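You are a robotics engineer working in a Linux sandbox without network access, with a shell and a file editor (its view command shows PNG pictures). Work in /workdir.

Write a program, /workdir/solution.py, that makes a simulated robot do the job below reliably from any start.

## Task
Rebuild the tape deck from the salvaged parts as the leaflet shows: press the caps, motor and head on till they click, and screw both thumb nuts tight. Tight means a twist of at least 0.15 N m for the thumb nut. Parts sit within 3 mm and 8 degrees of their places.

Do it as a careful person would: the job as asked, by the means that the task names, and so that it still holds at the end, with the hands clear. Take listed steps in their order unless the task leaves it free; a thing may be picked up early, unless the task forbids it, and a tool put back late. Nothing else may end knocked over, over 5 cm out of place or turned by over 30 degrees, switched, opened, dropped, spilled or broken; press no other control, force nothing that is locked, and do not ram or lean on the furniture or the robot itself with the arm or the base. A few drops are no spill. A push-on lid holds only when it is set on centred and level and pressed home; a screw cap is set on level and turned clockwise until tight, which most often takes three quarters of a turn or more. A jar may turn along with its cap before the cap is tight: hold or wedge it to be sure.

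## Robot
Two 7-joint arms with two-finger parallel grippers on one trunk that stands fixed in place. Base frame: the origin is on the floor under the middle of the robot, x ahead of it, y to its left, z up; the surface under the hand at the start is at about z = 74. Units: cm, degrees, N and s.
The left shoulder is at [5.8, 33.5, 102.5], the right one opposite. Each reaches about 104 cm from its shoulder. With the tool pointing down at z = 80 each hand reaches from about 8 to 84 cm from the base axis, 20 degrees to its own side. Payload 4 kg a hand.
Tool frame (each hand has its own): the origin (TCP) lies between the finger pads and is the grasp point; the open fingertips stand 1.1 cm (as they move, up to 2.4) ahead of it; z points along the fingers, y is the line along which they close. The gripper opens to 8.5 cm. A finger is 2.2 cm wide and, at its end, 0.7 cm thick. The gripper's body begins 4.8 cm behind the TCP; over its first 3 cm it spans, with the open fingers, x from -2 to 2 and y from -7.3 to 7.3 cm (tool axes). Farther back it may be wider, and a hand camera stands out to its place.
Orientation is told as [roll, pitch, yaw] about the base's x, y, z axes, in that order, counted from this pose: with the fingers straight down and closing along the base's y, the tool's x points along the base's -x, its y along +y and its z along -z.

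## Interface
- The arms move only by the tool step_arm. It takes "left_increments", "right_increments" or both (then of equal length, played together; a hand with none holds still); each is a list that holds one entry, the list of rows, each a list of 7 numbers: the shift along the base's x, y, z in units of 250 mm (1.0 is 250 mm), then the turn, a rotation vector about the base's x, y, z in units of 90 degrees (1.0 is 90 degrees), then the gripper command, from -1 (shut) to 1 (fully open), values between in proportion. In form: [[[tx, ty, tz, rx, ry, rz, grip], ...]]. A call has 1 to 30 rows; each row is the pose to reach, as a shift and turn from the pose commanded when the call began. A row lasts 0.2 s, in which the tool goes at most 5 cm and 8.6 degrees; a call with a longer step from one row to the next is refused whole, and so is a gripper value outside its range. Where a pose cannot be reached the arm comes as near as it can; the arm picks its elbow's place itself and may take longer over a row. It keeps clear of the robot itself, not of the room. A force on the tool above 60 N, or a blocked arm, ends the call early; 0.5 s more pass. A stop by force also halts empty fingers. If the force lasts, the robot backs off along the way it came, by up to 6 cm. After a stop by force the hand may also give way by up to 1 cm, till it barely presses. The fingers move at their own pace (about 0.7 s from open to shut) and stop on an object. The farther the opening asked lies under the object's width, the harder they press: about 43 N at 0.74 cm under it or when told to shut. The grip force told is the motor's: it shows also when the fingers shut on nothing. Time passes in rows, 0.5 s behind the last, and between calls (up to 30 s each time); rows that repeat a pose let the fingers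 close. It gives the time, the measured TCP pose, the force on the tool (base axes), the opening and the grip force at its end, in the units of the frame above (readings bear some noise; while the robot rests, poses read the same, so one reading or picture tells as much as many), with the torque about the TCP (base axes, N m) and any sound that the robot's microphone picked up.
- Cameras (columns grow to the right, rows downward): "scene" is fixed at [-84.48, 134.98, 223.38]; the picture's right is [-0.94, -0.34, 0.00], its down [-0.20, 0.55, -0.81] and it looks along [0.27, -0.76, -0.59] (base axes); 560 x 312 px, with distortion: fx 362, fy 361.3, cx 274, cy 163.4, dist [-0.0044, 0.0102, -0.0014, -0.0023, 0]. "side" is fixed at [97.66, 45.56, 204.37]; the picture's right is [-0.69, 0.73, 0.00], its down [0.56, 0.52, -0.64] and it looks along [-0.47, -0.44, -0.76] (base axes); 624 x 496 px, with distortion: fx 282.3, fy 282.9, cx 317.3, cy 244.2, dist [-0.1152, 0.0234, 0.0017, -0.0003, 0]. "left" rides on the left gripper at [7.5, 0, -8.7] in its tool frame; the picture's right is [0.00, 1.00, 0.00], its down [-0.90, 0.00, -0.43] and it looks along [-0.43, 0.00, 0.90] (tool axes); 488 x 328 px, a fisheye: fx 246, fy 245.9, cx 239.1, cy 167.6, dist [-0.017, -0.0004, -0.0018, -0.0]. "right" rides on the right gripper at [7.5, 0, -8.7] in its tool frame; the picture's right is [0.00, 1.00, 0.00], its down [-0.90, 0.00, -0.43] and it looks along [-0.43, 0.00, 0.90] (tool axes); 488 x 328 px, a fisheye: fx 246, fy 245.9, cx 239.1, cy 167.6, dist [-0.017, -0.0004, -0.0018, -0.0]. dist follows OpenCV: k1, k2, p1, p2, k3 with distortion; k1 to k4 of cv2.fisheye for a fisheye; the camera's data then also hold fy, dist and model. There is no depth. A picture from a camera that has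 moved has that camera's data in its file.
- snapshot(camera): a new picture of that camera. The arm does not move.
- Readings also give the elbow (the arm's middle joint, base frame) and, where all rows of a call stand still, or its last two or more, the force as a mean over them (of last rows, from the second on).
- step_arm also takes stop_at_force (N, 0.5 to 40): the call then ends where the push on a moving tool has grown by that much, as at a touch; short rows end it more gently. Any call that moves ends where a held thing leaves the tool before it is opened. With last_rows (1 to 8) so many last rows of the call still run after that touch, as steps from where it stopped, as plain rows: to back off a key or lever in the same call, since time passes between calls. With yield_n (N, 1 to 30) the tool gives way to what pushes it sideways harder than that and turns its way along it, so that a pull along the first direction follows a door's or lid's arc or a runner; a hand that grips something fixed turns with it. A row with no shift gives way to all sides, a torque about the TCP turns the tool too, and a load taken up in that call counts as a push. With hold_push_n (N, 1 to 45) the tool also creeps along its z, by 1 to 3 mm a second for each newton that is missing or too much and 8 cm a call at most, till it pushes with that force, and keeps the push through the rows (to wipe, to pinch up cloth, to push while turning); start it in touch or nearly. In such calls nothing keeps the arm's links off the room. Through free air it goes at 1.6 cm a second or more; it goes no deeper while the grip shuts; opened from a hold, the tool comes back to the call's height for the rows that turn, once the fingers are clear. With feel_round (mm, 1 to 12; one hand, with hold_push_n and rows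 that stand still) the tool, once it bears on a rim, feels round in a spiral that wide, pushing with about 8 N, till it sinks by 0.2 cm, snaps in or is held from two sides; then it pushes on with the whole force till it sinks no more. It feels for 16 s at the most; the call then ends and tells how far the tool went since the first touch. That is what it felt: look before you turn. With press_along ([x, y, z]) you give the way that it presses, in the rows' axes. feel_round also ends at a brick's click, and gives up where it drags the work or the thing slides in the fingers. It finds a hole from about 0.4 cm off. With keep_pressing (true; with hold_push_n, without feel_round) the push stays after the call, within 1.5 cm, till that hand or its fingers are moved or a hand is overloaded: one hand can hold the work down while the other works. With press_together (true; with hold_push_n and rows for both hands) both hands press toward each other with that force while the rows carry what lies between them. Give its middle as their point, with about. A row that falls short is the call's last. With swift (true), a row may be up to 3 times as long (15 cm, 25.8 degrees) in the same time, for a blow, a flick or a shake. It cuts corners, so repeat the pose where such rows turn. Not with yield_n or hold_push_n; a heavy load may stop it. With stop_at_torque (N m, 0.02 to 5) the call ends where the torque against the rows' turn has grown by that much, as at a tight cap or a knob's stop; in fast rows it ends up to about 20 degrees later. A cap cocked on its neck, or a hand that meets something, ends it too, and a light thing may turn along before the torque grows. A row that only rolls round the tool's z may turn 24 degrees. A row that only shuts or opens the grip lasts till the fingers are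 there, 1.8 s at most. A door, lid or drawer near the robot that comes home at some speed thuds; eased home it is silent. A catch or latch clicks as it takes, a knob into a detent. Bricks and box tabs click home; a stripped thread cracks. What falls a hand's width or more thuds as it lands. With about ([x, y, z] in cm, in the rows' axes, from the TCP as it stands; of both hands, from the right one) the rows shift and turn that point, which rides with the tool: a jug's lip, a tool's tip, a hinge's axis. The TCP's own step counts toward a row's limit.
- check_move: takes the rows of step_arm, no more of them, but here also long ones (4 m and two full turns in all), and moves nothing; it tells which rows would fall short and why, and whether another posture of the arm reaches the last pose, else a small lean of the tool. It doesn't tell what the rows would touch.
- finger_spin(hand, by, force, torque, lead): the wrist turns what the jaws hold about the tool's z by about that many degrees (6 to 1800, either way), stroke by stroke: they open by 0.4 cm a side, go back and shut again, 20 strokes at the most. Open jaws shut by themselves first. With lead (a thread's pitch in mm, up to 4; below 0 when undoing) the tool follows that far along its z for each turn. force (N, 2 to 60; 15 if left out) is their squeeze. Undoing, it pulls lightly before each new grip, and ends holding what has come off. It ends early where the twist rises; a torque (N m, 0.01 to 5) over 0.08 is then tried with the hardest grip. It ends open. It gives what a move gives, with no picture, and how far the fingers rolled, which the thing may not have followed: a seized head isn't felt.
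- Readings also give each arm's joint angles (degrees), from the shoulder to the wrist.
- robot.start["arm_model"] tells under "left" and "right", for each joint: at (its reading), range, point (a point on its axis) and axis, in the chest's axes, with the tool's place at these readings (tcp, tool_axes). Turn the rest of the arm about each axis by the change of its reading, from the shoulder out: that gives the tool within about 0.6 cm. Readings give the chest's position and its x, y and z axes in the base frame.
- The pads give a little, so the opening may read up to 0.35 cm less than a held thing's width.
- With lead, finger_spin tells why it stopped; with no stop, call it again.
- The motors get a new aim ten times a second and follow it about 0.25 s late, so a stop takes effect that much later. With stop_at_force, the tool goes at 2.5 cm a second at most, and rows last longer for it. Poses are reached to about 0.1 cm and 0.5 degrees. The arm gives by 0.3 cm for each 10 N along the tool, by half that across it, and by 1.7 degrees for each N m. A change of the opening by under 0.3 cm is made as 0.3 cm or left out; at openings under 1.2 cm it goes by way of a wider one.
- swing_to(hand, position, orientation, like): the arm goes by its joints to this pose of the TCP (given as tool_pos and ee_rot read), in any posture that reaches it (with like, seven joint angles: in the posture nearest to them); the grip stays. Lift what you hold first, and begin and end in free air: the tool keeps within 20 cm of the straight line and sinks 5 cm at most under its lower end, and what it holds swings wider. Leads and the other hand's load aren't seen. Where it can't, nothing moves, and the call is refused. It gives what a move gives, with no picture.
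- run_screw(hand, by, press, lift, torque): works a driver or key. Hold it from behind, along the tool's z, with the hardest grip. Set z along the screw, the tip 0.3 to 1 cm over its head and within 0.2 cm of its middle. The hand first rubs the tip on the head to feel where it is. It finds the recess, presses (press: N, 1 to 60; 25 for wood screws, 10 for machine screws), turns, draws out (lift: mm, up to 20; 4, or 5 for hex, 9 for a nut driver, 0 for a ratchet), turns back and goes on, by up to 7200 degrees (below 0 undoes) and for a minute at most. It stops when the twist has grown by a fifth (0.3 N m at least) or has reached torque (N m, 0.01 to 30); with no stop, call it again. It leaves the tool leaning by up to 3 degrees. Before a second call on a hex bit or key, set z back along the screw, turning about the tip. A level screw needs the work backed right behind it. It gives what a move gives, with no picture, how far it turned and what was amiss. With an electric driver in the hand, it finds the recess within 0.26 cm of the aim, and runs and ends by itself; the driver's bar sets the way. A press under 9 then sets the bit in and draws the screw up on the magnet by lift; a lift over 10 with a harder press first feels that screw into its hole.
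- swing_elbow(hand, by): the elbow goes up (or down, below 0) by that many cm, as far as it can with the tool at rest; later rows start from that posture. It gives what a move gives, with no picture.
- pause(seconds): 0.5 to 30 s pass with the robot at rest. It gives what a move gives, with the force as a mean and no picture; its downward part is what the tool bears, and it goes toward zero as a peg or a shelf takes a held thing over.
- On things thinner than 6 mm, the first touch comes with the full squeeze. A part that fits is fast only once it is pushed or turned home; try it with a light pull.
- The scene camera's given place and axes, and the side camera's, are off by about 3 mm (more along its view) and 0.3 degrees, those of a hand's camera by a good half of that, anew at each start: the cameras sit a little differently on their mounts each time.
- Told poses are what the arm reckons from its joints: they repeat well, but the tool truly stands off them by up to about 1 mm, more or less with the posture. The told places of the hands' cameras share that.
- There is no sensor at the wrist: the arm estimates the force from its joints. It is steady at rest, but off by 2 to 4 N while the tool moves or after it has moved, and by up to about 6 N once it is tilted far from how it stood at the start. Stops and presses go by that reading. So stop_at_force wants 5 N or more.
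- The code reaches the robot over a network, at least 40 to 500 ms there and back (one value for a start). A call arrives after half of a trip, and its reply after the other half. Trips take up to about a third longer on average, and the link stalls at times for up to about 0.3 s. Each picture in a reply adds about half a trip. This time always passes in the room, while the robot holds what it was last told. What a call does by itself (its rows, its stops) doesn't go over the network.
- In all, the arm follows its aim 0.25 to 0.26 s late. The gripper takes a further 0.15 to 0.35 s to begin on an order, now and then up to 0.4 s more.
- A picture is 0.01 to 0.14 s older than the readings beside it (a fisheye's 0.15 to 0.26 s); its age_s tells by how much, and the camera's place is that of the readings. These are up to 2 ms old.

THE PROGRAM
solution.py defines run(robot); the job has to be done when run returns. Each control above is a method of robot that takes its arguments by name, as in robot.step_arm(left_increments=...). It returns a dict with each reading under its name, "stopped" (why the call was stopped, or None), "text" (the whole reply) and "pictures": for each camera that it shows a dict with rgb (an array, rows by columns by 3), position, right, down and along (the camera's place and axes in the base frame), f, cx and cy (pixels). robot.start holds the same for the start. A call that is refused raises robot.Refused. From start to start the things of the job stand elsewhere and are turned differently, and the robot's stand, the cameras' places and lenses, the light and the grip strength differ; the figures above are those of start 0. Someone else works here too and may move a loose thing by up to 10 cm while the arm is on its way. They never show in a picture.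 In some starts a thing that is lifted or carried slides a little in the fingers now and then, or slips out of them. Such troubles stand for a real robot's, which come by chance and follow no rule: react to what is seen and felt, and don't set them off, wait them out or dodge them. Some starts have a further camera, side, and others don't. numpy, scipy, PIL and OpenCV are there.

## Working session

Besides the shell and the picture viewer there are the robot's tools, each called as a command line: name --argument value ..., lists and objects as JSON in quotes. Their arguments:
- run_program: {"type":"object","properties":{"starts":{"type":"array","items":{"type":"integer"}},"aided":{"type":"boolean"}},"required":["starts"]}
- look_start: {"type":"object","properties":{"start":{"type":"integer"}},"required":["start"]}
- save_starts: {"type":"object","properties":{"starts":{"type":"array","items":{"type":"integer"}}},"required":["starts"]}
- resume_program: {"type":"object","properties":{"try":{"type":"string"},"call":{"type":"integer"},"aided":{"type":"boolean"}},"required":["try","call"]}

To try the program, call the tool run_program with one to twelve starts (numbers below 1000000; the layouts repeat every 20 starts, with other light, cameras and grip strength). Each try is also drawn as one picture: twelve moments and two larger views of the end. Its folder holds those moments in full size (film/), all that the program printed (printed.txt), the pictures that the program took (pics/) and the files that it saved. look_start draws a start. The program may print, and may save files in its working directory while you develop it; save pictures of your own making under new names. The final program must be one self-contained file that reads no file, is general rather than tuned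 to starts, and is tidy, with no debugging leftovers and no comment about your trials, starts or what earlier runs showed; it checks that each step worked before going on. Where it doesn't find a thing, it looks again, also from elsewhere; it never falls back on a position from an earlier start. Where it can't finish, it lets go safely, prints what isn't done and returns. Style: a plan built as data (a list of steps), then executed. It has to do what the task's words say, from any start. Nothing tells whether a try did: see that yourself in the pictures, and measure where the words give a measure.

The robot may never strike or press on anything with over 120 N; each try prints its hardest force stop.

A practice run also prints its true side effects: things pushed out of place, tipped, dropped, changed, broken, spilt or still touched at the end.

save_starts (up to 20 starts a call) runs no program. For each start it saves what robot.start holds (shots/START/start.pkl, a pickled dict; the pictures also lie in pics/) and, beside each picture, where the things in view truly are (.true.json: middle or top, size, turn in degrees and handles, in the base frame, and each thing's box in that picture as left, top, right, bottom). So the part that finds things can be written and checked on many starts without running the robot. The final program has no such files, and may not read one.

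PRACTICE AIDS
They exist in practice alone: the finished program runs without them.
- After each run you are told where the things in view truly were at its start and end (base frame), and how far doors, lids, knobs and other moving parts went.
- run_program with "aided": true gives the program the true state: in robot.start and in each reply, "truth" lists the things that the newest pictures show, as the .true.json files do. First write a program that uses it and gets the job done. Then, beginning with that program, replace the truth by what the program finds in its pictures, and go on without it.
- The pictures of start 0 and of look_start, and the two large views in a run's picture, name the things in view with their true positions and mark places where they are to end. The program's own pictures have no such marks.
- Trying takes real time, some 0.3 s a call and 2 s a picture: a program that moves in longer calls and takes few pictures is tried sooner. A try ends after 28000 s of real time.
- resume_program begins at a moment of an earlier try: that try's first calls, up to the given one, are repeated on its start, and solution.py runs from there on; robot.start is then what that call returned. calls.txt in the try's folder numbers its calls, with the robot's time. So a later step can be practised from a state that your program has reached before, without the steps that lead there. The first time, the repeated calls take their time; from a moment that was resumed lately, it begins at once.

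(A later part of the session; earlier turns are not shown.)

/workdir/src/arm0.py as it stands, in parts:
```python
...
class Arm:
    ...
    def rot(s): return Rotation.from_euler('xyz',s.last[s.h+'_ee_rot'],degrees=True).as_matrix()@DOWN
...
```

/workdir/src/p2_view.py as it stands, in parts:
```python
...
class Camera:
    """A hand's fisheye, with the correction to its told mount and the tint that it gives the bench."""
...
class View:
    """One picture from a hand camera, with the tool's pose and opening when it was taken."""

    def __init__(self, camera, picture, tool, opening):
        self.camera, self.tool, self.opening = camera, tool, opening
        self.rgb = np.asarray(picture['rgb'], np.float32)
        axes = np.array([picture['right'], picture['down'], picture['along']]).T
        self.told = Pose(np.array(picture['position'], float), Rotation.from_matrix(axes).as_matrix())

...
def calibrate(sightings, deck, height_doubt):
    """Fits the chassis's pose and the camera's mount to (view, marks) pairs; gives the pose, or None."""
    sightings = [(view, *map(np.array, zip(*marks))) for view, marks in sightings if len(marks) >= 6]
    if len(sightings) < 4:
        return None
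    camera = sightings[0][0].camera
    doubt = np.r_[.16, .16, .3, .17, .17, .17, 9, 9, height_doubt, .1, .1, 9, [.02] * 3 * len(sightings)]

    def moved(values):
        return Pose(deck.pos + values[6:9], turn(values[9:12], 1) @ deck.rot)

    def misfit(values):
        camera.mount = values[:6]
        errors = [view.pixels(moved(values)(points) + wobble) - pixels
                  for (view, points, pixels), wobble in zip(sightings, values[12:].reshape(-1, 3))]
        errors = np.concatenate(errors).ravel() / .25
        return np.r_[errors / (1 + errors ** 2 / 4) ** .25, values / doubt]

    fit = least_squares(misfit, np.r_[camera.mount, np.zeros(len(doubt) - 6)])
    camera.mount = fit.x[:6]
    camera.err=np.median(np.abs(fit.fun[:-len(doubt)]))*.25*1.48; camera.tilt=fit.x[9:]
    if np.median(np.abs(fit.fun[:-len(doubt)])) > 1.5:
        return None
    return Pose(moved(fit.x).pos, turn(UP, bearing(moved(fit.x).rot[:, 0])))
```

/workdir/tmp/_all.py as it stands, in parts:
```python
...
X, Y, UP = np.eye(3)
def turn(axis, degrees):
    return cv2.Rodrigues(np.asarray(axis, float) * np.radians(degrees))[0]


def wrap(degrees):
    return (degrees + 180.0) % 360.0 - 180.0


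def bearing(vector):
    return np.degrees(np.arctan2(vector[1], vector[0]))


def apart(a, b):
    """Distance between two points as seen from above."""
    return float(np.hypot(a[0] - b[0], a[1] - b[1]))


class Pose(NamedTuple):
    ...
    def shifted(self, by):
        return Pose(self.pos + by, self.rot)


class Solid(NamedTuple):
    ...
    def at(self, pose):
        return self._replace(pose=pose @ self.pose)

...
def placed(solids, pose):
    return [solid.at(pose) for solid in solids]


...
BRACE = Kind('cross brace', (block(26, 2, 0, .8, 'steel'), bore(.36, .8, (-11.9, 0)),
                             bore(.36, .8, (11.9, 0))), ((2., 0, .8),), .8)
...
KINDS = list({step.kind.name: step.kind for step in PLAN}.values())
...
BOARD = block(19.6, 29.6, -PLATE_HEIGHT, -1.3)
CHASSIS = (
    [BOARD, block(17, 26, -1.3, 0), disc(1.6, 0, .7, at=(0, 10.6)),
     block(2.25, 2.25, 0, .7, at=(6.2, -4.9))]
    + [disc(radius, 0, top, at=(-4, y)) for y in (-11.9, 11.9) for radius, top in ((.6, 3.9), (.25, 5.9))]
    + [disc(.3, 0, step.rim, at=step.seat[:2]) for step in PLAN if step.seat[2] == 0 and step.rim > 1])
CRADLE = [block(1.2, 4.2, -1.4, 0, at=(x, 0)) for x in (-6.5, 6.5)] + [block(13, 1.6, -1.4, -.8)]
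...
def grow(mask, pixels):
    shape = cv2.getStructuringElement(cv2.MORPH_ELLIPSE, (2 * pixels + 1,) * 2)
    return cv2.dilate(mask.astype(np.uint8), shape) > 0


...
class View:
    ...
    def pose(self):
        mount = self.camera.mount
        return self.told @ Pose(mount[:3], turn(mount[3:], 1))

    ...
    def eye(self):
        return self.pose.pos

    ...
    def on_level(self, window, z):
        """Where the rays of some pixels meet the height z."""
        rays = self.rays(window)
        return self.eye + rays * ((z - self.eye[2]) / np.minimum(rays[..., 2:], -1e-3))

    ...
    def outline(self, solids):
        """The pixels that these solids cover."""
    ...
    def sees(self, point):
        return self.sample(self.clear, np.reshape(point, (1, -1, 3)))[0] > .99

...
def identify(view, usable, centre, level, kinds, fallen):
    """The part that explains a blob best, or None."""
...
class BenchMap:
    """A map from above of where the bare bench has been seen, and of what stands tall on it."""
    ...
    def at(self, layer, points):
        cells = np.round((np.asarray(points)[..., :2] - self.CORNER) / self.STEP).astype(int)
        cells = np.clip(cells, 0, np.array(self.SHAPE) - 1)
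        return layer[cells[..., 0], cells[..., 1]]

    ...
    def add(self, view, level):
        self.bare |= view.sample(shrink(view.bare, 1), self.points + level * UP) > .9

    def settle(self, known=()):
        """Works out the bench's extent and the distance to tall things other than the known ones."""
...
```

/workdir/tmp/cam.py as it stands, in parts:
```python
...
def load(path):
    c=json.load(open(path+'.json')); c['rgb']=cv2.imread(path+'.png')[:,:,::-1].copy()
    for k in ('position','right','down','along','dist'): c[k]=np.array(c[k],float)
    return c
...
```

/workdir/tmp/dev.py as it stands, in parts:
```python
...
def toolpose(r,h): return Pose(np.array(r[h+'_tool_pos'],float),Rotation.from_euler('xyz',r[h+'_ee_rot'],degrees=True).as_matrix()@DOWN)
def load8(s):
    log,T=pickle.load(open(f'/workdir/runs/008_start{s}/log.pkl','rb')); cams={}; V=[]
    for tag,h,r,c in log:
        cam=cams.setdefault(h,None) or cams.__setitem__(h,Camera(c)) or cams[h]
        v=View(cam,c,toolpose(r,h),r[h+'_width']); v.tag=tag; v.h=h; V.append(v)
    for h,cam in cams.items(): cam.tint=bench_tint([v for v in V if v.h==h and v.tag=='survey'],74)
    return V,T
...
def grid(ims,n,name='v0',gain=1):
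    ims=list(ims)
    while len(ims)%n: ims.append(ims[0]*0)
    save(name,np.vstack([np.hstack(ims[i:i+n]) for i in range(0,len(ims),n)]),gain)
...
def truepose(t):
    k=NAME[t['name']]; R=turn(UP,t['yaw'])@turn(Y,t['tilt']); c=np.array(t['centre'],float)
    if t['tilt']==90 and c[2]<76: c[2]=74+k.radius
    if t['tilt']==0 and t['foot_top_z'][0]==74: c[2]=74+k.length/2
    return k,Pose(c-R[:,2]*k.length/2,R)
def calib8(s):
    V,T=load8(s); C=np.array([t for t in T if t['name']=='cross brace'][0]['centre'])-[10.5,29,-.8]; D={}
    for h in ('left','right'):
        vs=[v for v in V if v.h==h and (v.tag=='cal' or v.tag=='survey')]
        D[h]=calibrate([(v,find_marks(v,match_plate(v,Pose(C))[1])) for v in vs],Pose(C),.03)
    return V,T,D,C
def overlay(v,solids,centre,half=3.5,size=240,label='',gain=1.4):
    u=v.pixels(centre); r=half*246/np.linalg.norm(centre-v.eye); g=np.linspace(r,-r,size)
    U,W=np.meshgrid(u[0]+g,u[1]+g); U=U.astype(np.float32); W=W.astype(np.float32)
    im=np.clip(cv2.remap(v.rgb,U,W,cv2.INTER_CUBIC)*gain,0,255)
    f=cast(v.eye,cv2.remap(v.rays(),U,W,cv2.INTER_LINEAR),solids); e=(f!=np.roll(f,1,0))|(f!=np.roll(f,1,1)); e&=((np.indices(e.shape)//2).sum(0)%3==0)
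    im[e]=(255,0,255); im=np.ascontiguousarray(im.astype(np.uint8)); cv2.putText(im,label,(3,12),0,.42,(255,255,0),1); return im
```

View /workdir/tmp/v0.png

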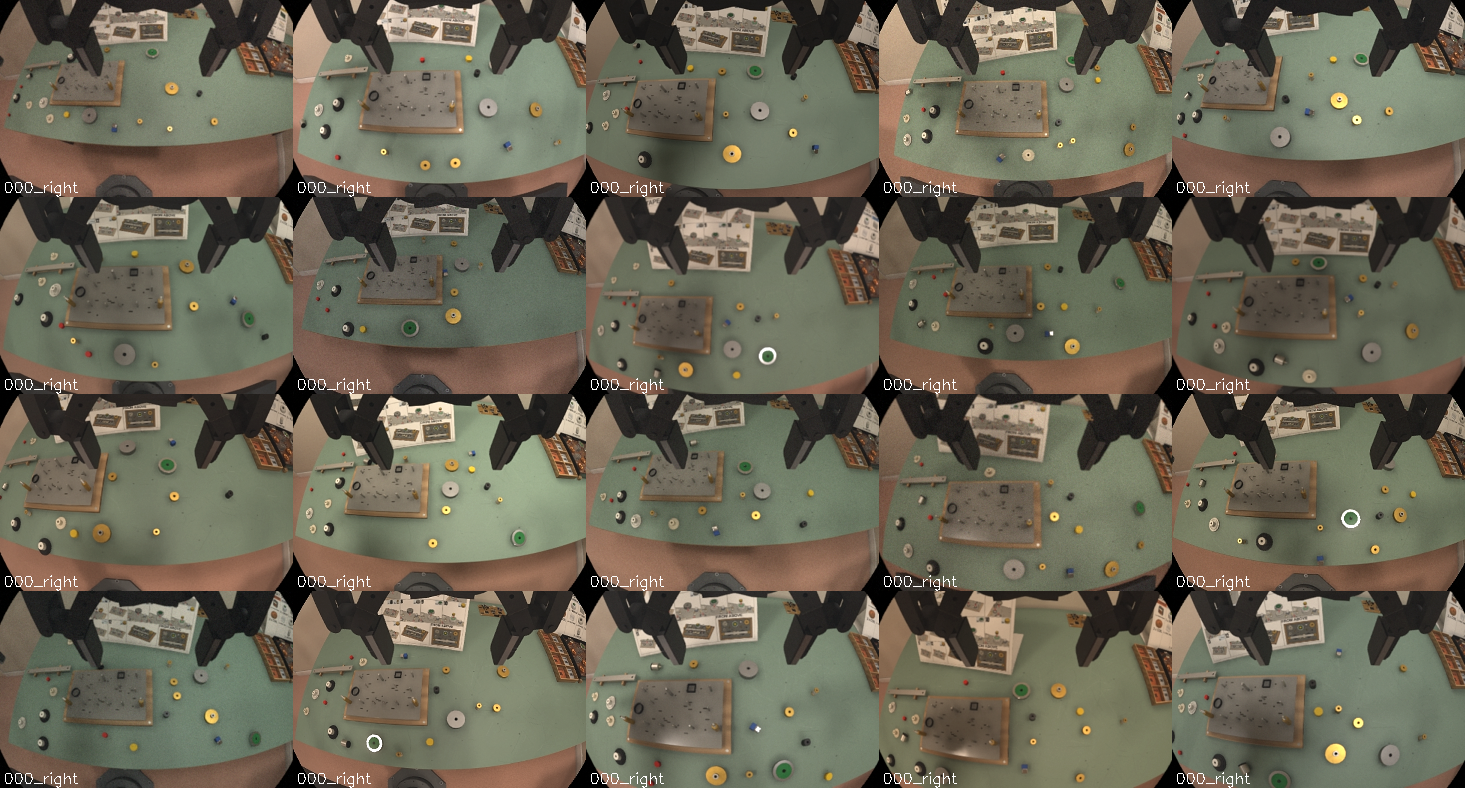

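```bash
cd /workdir/tmp && rm -f fits.pkl && cat > v.py <<'E'
from dev import *
import _all
bad=[];n=0;tt=0
for s in (0,6,13,15):
    V,T,D,C=calib8(s); B=BenchMap()
    for v in V:
        if v.tag=='survey': B.add(v,74)
    B.settle([BOARD.at(D['left'])])
    br=Pose(C+[10.5,29,-1.2],turn(UP,90))
    for v in V:
        if v.tag=='cal': continue
        fixed=v.outline(placed(CHASSIS,D[v.h])+placed(list(BRACE.solids)+CRADLE,br))
        g=v.on_level(np.s_[:,:],74)
        usable=v.clear&~grow(fixed,2)&(B.at(B.inland,g)>.3)
        for t in T:
            if t['name']=='cross brace': continue
            k,p=truepose(t); c=p(UP*k.length/2)
            if not v.sees(c)[0] or apart(c,v.eye)>(c[2]-v.eye[2])*-.8: continue
            t0=time.time(); r=identify(v,usable,np.array([c[0]+.3,c[1]-.3,75.]),74,[k for k in KINDS if k is not BRACE],()); tt+=time.time()-t0; n+=1
            q=identify.last
            if r is None or r.kind is not k or apart(r.middle,c)>.4 or (k.lies and abs(wrap(bearing(r.pose.rot[:,2])-t['yaw']))>25):
                print(s,v.tag,k.name,'->',q.kind.name,r is not None,round(apart(q.middle,c),2),round(np.linalg.norm(c-v.eye)),q.dbg)
                bad.append(overlay(v,q.solids,c,size=180,label=f'{k.name}>{q.kind.name}'))
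print(n,tt/n); grid(bad[:48],8)
E
time python3 v.py
```

```text
0 survey pinch roller -> pinch roller False 0.23 38 (np.float64(1.3), np.float64(1.0), np.float64(0.28), np.float64(1.0), [('motor', np.float64(0.9))])
6 near guide roller -> motor False 2.98 17 (np.float64(-2.0), np.float64(1.0), np.float64(-0.23), np.float64(0.84), [])
6 near guide roller -> motor False 2.9 17 (np.float64(-1.9), np.float64(1.0), np.float64(-0.24), np.float64(0.91), [])
13 survey guide roller -> thumb nut True 0.63 37 (np.float64(1.1), np.float64(0.87), np.float64(0.38), np.float64(1.0), [('guide roller', np.float64(1.0))])
13 survey pinch roller -> pinch roller False 0.21 32 (np.float64(0.7), np.float64(1.0), np.float64(0.2), np.float64(1.0), [('guide roller', np.float64(0.6))])
13 survey pinch roller -> motor False 1.01 35 (np.float64(0.7), np.float64(1.0), np.float64(0.1), np.float64(1.0), [])
15 survey pinch roller -> pinch roller False 0.04 34 (np.float64(1.2), np.float64(1.0), np.float64(0.3), np.float64(1.0), [('guide roller', np.float64(0.6))])
15 survey pinch roller -> pinch roller False 0.26 35 (np.float64(0.9), np.float64(1.0), np.float64(0.21), np.float64(1.0), [('reel cap', np.float64(0.5))])
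15 near guide roller -> motor False 4.1 18 (np.float64(-2.2), np.float64(1.0), np.float64(-0.25), np.float64(1.0), [])
15 near upper drum -> audio head False 2.07 18 (np.float64(0.0), np.float64(0.0), np.float64(0.0), np.float64(1.0), [('idler gear', np.float64(0.0))])
198 0.11730067657701897
real	0m39.094s
user	0m38.467s
sys	0m0.685s
```

View /workdir/tmp/v0.png

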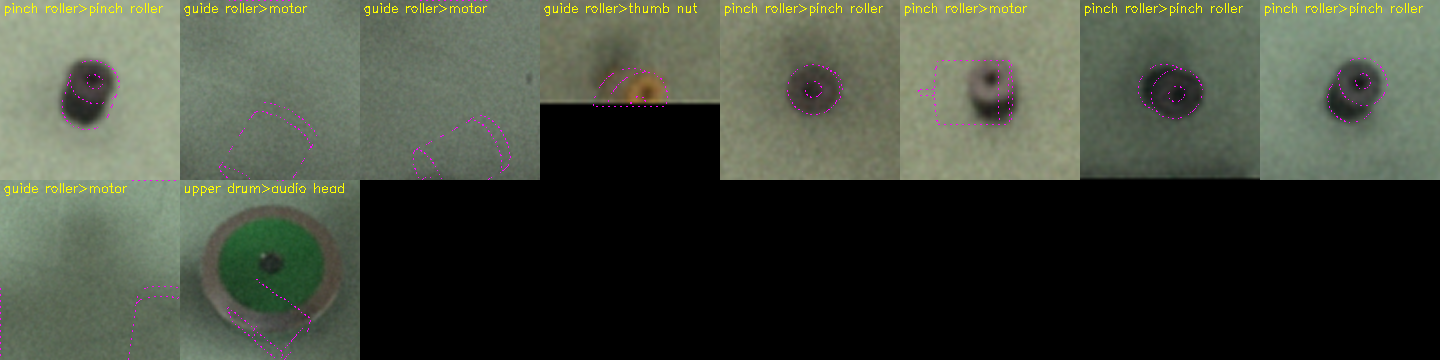

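```bash
cd /workdir && python3 - <<'E'
import pickle,numpy as np
s=pickle.load(open('shots/0/start.pkl','rb'))
print([k for k in s]); 
for h in ('left','right'):
    m=s['arm_model'][h]
    for k,v in m.items(): print(h,k,np.round(v,2).tolist())
print(s['chest axes'] if 'chest axes' in s else None, s['pictures'].keys(), {k:(v if k!='rgb' else v.shape) for k,v in s['pictures']['left'].items()})
E
cat runs/011_start16/printed.txt | head -60; grep -n "" runs/011_start16/calls.txt | sed -n 60,100p
```

```text
['stopped', 'text', 't', 'left_tool_pos', 'left_ee_rot', 'left_force', 'left_moment', 'left_width', 'left_grip_force', 'left_joint angles', 'left_elbow', 'right_tool_pos', 'right_ee_rot', 'right_force', 'right_moment', 'right_width', 'right_grip_force', 'right_joint angles', 'right_elbow', 'chest position', 'chest axes', 'pictures', 'arm_model']
left at [-19.11, 32.15, -60.85, 77.22, 27.82, 86.19, 140.5]
left range [[-175.0, 175.0], [-126.0, 126.0], [-175.0, 175.0], [2.0, 145.0], [-175.0, 175.0], [-117.0, 117.0], [-175.0, 175.0]]
left point [[6.0, 33.0, -12.84], [5.82, 33.51, 0.0], [16.19, 37.77, 17.81], [26.43, 40.99, 35.92], [42.13, 27.32, 34.85], [50.28, 20.58, 34.16], [50.29, 20.57, 17.41]]
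left axis [[0.0, 0.0, -1.0], [-0.33, 0.94, 0.0], [0.5, 0.17, 0.85], [0.54, 0.7, -0.46], [0.77, -0.63, -0.07], [0.64, 0.77, 0.0], [0.0, 0.0, -1.0]]
reel table held [55.39 27.13 77.35] F [0.7 0.1 0. ] M [-0.06  0.    0.16] w 2.16 t 20.5  []
reel above -0.06 [48.06  6.27 79.96] F [-2.7  1.8 11.2] M [0.08 0.2  0.3 ] w 2.16 t 32.0  []
reel cap held [47.9  27.08 76.68] F [-0.8 -0.7 -0.1] M [ 0.14 -0.16  0.19] w 1.56 t 46.6  []
rcap above 0.27 [48.02  6.23 81.71] F [0.2 0.2 1.2] M [-0.21 -0.03  0.15] w 1.56 t 55.9 stopped in row 12 (left hand): the force on the tool changed []
touch 0.20 [48.02  6.27 82.71] F [0.5 1.  1.5] M [-0.07  0.01  0.21] w 0.0 t 64.0 stopped in row 15 (left hand): the force on the tool changed []
press 15 0.14 [48.06  6.19 82.65] F [-3.1  3.3 15.3] M [-0.02  0.12  0.2 ] w 0.0 t 66.2  []
   # 32 step_arm None ['heard: snap'] ['stopped', 'text', 't', "left joints allow a turn about the tool's z of", 'heard', 'truth', 'pictures']
press 25 0.03 [48.11  6.21 82.54] F [-5.4  5.5 24.2] M [0.05 0.24 0.22] w 0.0 t 68.4  ['heard: snap']
press 35 0.01 [48.12  6.21 82.52] F [-7.2  7.4 35.4] M [0.14 0.28 0.24] w 0.0 t 70.6  []
press 45 0.00 [48.15  6.2  82.51] F [-10.2   9.5  46.3] M [0.21 0.36 0.23] w 0.0 t 72.8  []
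touch 0.06 [48.06  6.21 82.57] F [0.1 0.8 2.8] M [ 0.09 -0.08  0.13] w 0.0 t 75.8 stopped in row 5 (left hand): the force on the tool changed  []
motor held [33.98 13.48 76.76] F [-0.6  0.9 -0.2] M [-0.23 -0.14  0.03] w 2.48 t 96.6  []
   # 50 step_arm None ['left hand out of reach, approached as far as the arm can: row 1 (row 1: joint 4 at its end (1 is at the shoulder); short by 0.6 cm and 7.0 degrees)'] ['stopped', 'text', 't', 'left hand out of reach, approached as far as the arm can', "left joints allow a turn about the tool's z of", 'truth', 'pictures']
   # 53 step_arm stopped in row 5 (left hand): the held thing left the tool; the commanded pose is now the measured one ['left hand out of reach, approached as far as the arm can: row 4 (row 4: joint 4 at its end (1 is at the shoulder); short by 0.1 cm and 3.0 degrees)'] ['stopped', 'text', 't', 'left hand out of reach, approached as far as the arm can', "left joints allow a turn about the tool's z of", 'stopped in row 5 (left hand)', 'truth', 'pictures']
motor stood 2.16 [ 16.3  67.  -47.1 144.7 102.3  97.  170. ] [41.34 28.   78.85] F [-0.7 -1.2  0.1] M [ 0.27 -0.1   0.45] w 0.0 t 121.9  []
   # 56 step_arm None ['left hand out of reach, approached as far as the arm can: row 1 (row 1: joint 4 at its end (1 is at the shoulder); short by 0.2 cm and 7.0 degrees)'] ['stopped', 'text', 't', 'left hand out of reach, approached as far as the arm can', "left joints allow a turn about the tool's z of", 'truth', 'pictures']
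   # 57 step_arm None ['left hand out of reach, approached as far as the arm can: row 1 (row 1: joint 4, 6, 7 at its end (1 is at the shoulder); short by 0.5 cm and 7.0 degrees)'] ['stopped', 'text', 't', 'left hand out of reach, approached as far as the arm can', "left joints allow a turn about the tool's z of", 'truth', 'pictures']
   # 58 step_arm None ['left hand out of reach, approached as far as the arm can: row 3 (row 3: joint 7 at its end (1 is at the shoulder); short by 0.4 cm and 7.0 degrees)'] ['stopped', 'text', 't', 'left hand out of reach, approached as far as the arm can', "left joints allow a turn about the tool's z of", 'truth', 'pictures']
Traceback (most recent call last):
  File "solution.py", line 121, in run
    h=pick('loading motor',(42,28),2.5,1.2,90); zf=put('motor',h,(0,10.6),.7,0,0); press(2.5,.9,2.8); release(2.5)
  File "solution.py", line 93, in pick
    grip(a,w+1.6); a.go([*a.pos[:2],88]); a.go([*xy,88],yaw); a.go([*xy,82]); xy=where(name,xy); a.go([*xy,82])
                   ~~~~^^^^^^^^^^^^^^^^^
  File "solution.py", line 54, in go
    s.rows([[*(a-pb)/25,*Rotation.from_matrix(R@Rb.T).as_rotvec(degrees=True)/90,s.grip] for a,R in w],**kw); pb,Rb=w[-1]
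    ~~~~~~^^^^^^^^^^^^^^^^^^^^^^^^^^^^^^^^^^^^^^^^^^^^^^^^^^^^^^^^^^^^^^^^^^^^^^^^^^^^^^^^^^^^^^^^^^^^^^^^^^
  File "solution.py", line 43, in rows
    s.last=s.r.step_arm(**{s.h+'_increments':[[[float(x) for x in r] for r in rows]]},**kw); return s.last
           ~~~~~~~~~~~~^^^^^^^^^^^^^^^^^^^^^^^^^^^^^^^^^^^^^^^^^^^^^^^^^^^^^^^^^^^^^^^^^^^^
  File "solution.py", line 76, in f
    L=getattr(s.r,k)(**kw)
Refused: row 1 steps farther than a row can; nothing moved
60:60 98.4 s step_arm
61:61 106.8 s step_arm
62:62 107.6 s step_arm
63:63 107.7 s snapshot
64:64 112.5 s step_arm
65:65 116.7 s step_arm
66:66 118.3 s step_arm
67:67 121.9 s step_arm
68:68 122.0 s snapshot
69:69 123.7 s step_arm
70:70 124.6 s step_arm
71:71 124.7 s snapshot
72:72 125.8 s step_arm
73:73 127.5 s step_arm
74:74 131.5 s step_arm
75:75 132.5 s step_armTraceback (most recent call last):
  File "<stdin>", line 6, in <module>
    return _wrapfunc(a, 'round', decimals=decimals, out=out)
    return _wrapit(obj, method, *args, **kwds)
    result = getattr(arr, method)(*args, **kwds)
numpy._core._exceptions._UFuncOutputCastingError: Cannot cast ufunc 'multiply' output from dtype('float64') to dtype('bool') with casting rule 'same_kind'
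```

```bash
cd /workdir && cat > src/p4_arm.py <<'E'


# ---------------------------------------------------------------- the arms

DOWN = np.diag([-1., 1., -1.])
WIDE = 8.5


class Setback(Exception):
    """Something did not work; the step is tried afresh."""


def attitude(yaw, tilt=0.):
    """The tool's axes; a positive tilt lays the hand back with its camera uppermost."""
    return turn(UP, yaw) @ turn(Y, tilt) @ DOWN


def backed(tool, by):
    return tool.shifted(-tool.rot[:, 2] * by)


def rotation(start, end):
    """The rotation vector, in degrees, from one set of axes to another."""
    return Rotation.from_matrix(end @ start.T).as_rotvec(degrees=True)


def angle(start, end):
    return np.degrees(np.arccos(np.clip(((start * end).sum() - 1) / 2, -1, 1)))


def line(start, end, stride=3.):
    """Evenly spaced poses after `start` up to `end`."""
    shift, spin = end.pos - start.pos, rotation(start.rot, end.rot)
    count = int(np.ceil(max(np.linalg.norm(shift) / stride, np.linalg.norm(spin) / 6, 1)))
    return [Pose(start.pos + shift * share, turn(spin, share) @ start.rot)
            for share in np.arange(1, count + 1) / count]


class Chain:
    """An arm's joints: where they put the tool, and which angles a pose or a path needs."""

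    def __init__(self, model, chest):
        self.zero, self.limits = np.array(model['at']), np.array(model['range'], float)
        self.limits[3, 0] = 12                      # a straighter elbow moves badly
        self.points, self.axes = chest(model['point']), np.array(model['axis']) @ chest.rot.T
        self.axes /= np.linalg.norm(self.axes, axis=1)[:, None]
        self.tool = chest @ Pose(np.array(model['tcp']), np.array(model['tool_axes']).T)
        self.hand = np.linalg.norm(self.tool.pos - self.points[5])

    def forward(self, angles):
        """The tool's pose, and a point and the axis of each joint."""
        link, points, axes = Pose(np.zeros(3)), [], []
        for point, axis, change in zip(self.points, self.axes, angles - self.zero):
            points.append(link(point))
            axes.append(link.rot @ axis)
            rot = turn(axis, change)
            link = link @ Pose(point - rot @ point, rot)
        return link @ self.tool, np.array(points), np.array(axes)

    def wrist(self, tool):
        """The wrist's place relative to the shoulder."""
        return backed(tool, self.hand).pos - self.points[1]

    def slack(self, angles):
        return min((angles - self.limits[:, 0]).min(), (self.limits[:, 1] - angles).min())

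    def solve(self, angles, goal, free=np.ones(7)):
        for _ in range(25):
            tool, points, axes = self.forward(angles)
            error = np.r_[goal.pos - tool.pos, 30 * np.radians(rotation(tool.rot, goal.rot))]
            if np.linalg.norm(error) < .15:
                return angles
            slopes = np.c_[np.cross(axes, tool.pos - points), 30 * axes].T * free
            change = np.degrees(slopes.T @ np.linalg.solve(slopes @ slopes.T + np.eye(6), error))
            angles = angles + change / max(1, np.abs(change).max() / 25)
        return None

    def posture(self, goal):
        """The angles that reach a pose with the elbow straight up, or None."""
        wrist = self.wrist(goal)
        if not 25 < np.linalg.norm(wrist) < 73.5:
            return None
        angles = np.array([bearing(wrist) * self.axes[0, 2], 35, 0, 75, 0, 70, 0])
        tool, _, axes = self.forward(angles)
        angles[6] = np.degrees(np.arctan2(np.cross(tool.rot[:, 1], goal.rot[:, 1]) @ axes[6],
                                          tool.rot[:, 1] @ goal.rot[:, 1]))
        angles = self.solve(angles, goal, free=np.arange(7) != 2)
        return wrap(angles) if angles is not None and self.slack(wrap(angles)) > 3 else None

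    def trace(self, angles, path):
        """The postures that the arm takes along a path of rows, or None where it would fall short."""
        postures = [angles]
        for pose in path:
            angles = self.solve(angles, pose)
            if angles is None or self.slack(angles) < 2 or np.abs(angles - postures[-1]).max() > 25:
                return None
            postures.append(angles)
        return postures


class Arm:
    """One hand's controls and readings, in the frame that both hands share."""

    def __init__(self, robot, name):
        self.robot, self.name, self.side = robot, name, 1 if name == 'left' else -1
        self.reply = start = robot.start
        chest = Pose(np.array(start['chest position']), np.array(start['chest axes']).T)
        self.chain = Chain(start['arm_model'][name], chest)
        self.camera = Camera(start['pictures'][name])
        self.offset = np.zeros(3)           # from this arm's readings to the shared frame
        self.asked = WIDE
        self.load = None                    # the part in the jaws, with its pose in the tool frame
        self.parked = False

    def reading(self, what):
        return np.array(self.reply[f'{self.name}_{what}'], float)

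    @property
    def tool(self):
        rot = Rotation.from_euler('xyz', self.reading('ee_rot'), degrees=True).as_matrix() @ DOWN
        return Pose(self.reading('tool_pos') + self.offset, rot)

    @property
    def angles(self):
        return self.reading('joint angles')

    @property
    def opening(self):
        return float(self.reading('width'))

    def view(self, picture):
        return View(self.camera, picture, self.offset, self.tool, self.opening)

    def look(self):
        return self.view(self.robot.snapshot(camera=self.name)['pictures'][self.name])

    def command(self, control, **arguments):
        """Calls a control; gives why it stopped, if it did."""
        try:
            self.reply = getattr(self.robot, control)(**arguments)
        except self.robot.Refused as refusal:
            raise Setback(f'a move was refused ({refusal})') from None
        if self.load and self.opening < .5:
            raise Setback('it slipped out of the fingers')
        return self.reply['stopped'] or ''

    def follow(self, path, **options):
        """Plays poses as rows; gives whether a touch that was asked for ended them."""
        base = self.tool
        while path:
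            poses, path = path[:26], path[26:]
            rows = [[*(pose.pos - base.pos) / 25, *rotation(base.rot, pose.rot) / 90, 2 * self.asked / WIDE - 1]
                    for pose in poses]
            stopped = self.command('step_arm', **{f'{self.name}_increments': [np.array(rows).tolist()]}, **options)
            if stopped and options and 'left the tool' not in stopped:
                return True
            if stopped:
                raise Setback(stopped)
            base = poses[-1]
        return False

    def go(self, goal, stride=3.):
        self.follow(line(self.tool, goal, stride) + [goal])
        if np.linalg.norm(self.tool.pos - goal.pos) > 1.5 or angle(self.tool.rot, goal.rot) > 4:
            raise Setback('the arm fell short')

    def settle(self, goal):
        """Goes to a pose and takes out what error is left."""
        for _ in range(4):
            self.go(goal, 1.5)
            if apart(self.tool.pos, goal.pos) < .035 and angle(self.tool.rot, goal.rot) < .25:
                break

    def feel(self, goal, force, stride=.2):
        """Goes slowly toward a pose; gives whether something stopped the hand on the way."""
        return self.follow(line(self.tool, goal, stride) + [goal], stop_at_force=force)

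    def push(self, force, rows=8, **options):
        self.follow([self.tool] * rows, hold_push_n=force, **options)

    def grip(self, opening):
        if abs(opening - self.asked) > .05:
            self.asked = float(np.clip(opening, 0, WIDE))
            self.follow([self.tool] * 2)

    def swing(self, goal, angles):
        stopped = self.command(
            'swing_to', hand=self.name, position=(goal.pos - self.offset).tolist(), like=angles.tolist(),
            orientation=Rotation.from_matrix(goal.rot @ DOWN).as_euler('xyz', degrees=True).tolist())
        if stopped:
            raise Setback(stopped)
E
python3 - <<'E'
import re
p='/workdir/src/p2_view.py'; s=open(p).read()
s=s.replace("def __init__(self, camera, picture, tool, opening):","def __init__(self, camera, picture, offset, tool, opening):")
s=s.replace("Pose(np.array(picture['position'], float), Rotation","Pose(picture['position'] + offset, Rotation")
s=s.replace("    camera.err=np.median(np.abs(fit.fun[:-len(doubt)]))*.25*1.48; camera.tilt=fit.x[9:]\n","")
open(p,'w').write(s)
p='/workdir/tmp/dev.py'; s=open(p).read()
s=s.replace("View(cam,c,toolpose(r,h)","View(cam,c,np.zeros(3),toolpose(r,h)")
open(p,'w').write(s)
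E
cd tmp && python3 - <<'E'
from dev import *
class R: 
    start=pickle.load(open('/workdir/shots/0/start.pkl','rb'))
print(R.start['chest axes'])
a=Arm(R,'left'); print(a.chain.hand, a.chain.forward(a.angles)[0].pos, a.tool.pos)
t=time.time();n=0
for x in (25,35,50,65,75,80):
  for y in (-10,10,40):
    print(x,y,[None if q is None else int(q[6]) for q in [a.chain.posture(Pose(np.array([x,y,77.]),attitude(yaw))) for yaw in range(-180,180,45)]],a.chain.posture(Pose(np.array([x,y,77.]),attitude(90)))); n+=9
print((time.time()-t)/n)
E
```

```text
[[1.0, 0.0, 0.0], [0.0, 1.0, 0.0], [0.0, 0.0, 1.0]]
30.960016149866583 [ 50.3   20.5  105.66] [ 50.3   20.58 105.69]
25 -10 [-65, -110, -155, 159, 114, 69, 24, -20] [ 65.99  42.69   0.   101.34   0.    35.96  24.01]
25 10 [-50, -95, -140, None, 129, 84, 39, -5] [ 50.16  31.41   0.   134.08  -0.    14.5   39.84]
25 40 [None, None, None, None, None, None, None, None] None
35 -10 [-55, -100, -145, 169, 124, 79, 34, -10] [55.84 46.88  0.   90.87  0.   42.24 34.15]
35 10 [-38, -83, -128, None, 141, 96, 51, 6] [ 38.18  35.52   0.   121.11   0.    23.36  51.81]
35 40 [13, -31, -76, -121, -166, 148, 103, 58] [-13.87  31.42   0.   134.05   0.    14.53 103.86]
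50 -10 [-44, -89, -134, None, 135, 90, 45, 0] [44.2  57.07  0.   66.5   0.   56.42 45.79]
50 10 [-27, -72, -117, -162, 152, 107, 62, 17] [27.42 44.91  0.   95.74  0.   39.34 62.57]
50 40 [9, -35, -80, -125, -170, 144, 99, 54] [ -9.24  40.76   0.   106.34   0.    32.89  99.24]
65 -10 [None, None, None, None, None, None, None, None] None
65 10 [-21, -66, -111, -156, 158, 113, 68, 23] [21.16 59.4   0.   61.06  0.   59.54 68.84]
65 40 [6, -38, -83, -128, None, 141, 96, 51] [-6.92 54.39  0.   72.75  0.   52.83 96.91]
75 -10 [None, None, None, None, None, None, None, None] None
75 10 [-18, -63, -108, -153, 161, 116, 71, 26] [18.31 79.1   0.   15.41  0.   85.45 71.68]
75 40 [5, -39, -84, -129, None, 140, 95, 50] [-5.92 69.19  0.   38.33  0.   72.46 95.92]
80 -10 [None, None, None, None, None, None, None, None] None
80 10 [None, None, None, None, None, None, None, None] None
80 40 [None, None, None, None, None, None, None, None] None
0.0008576549129721559
```

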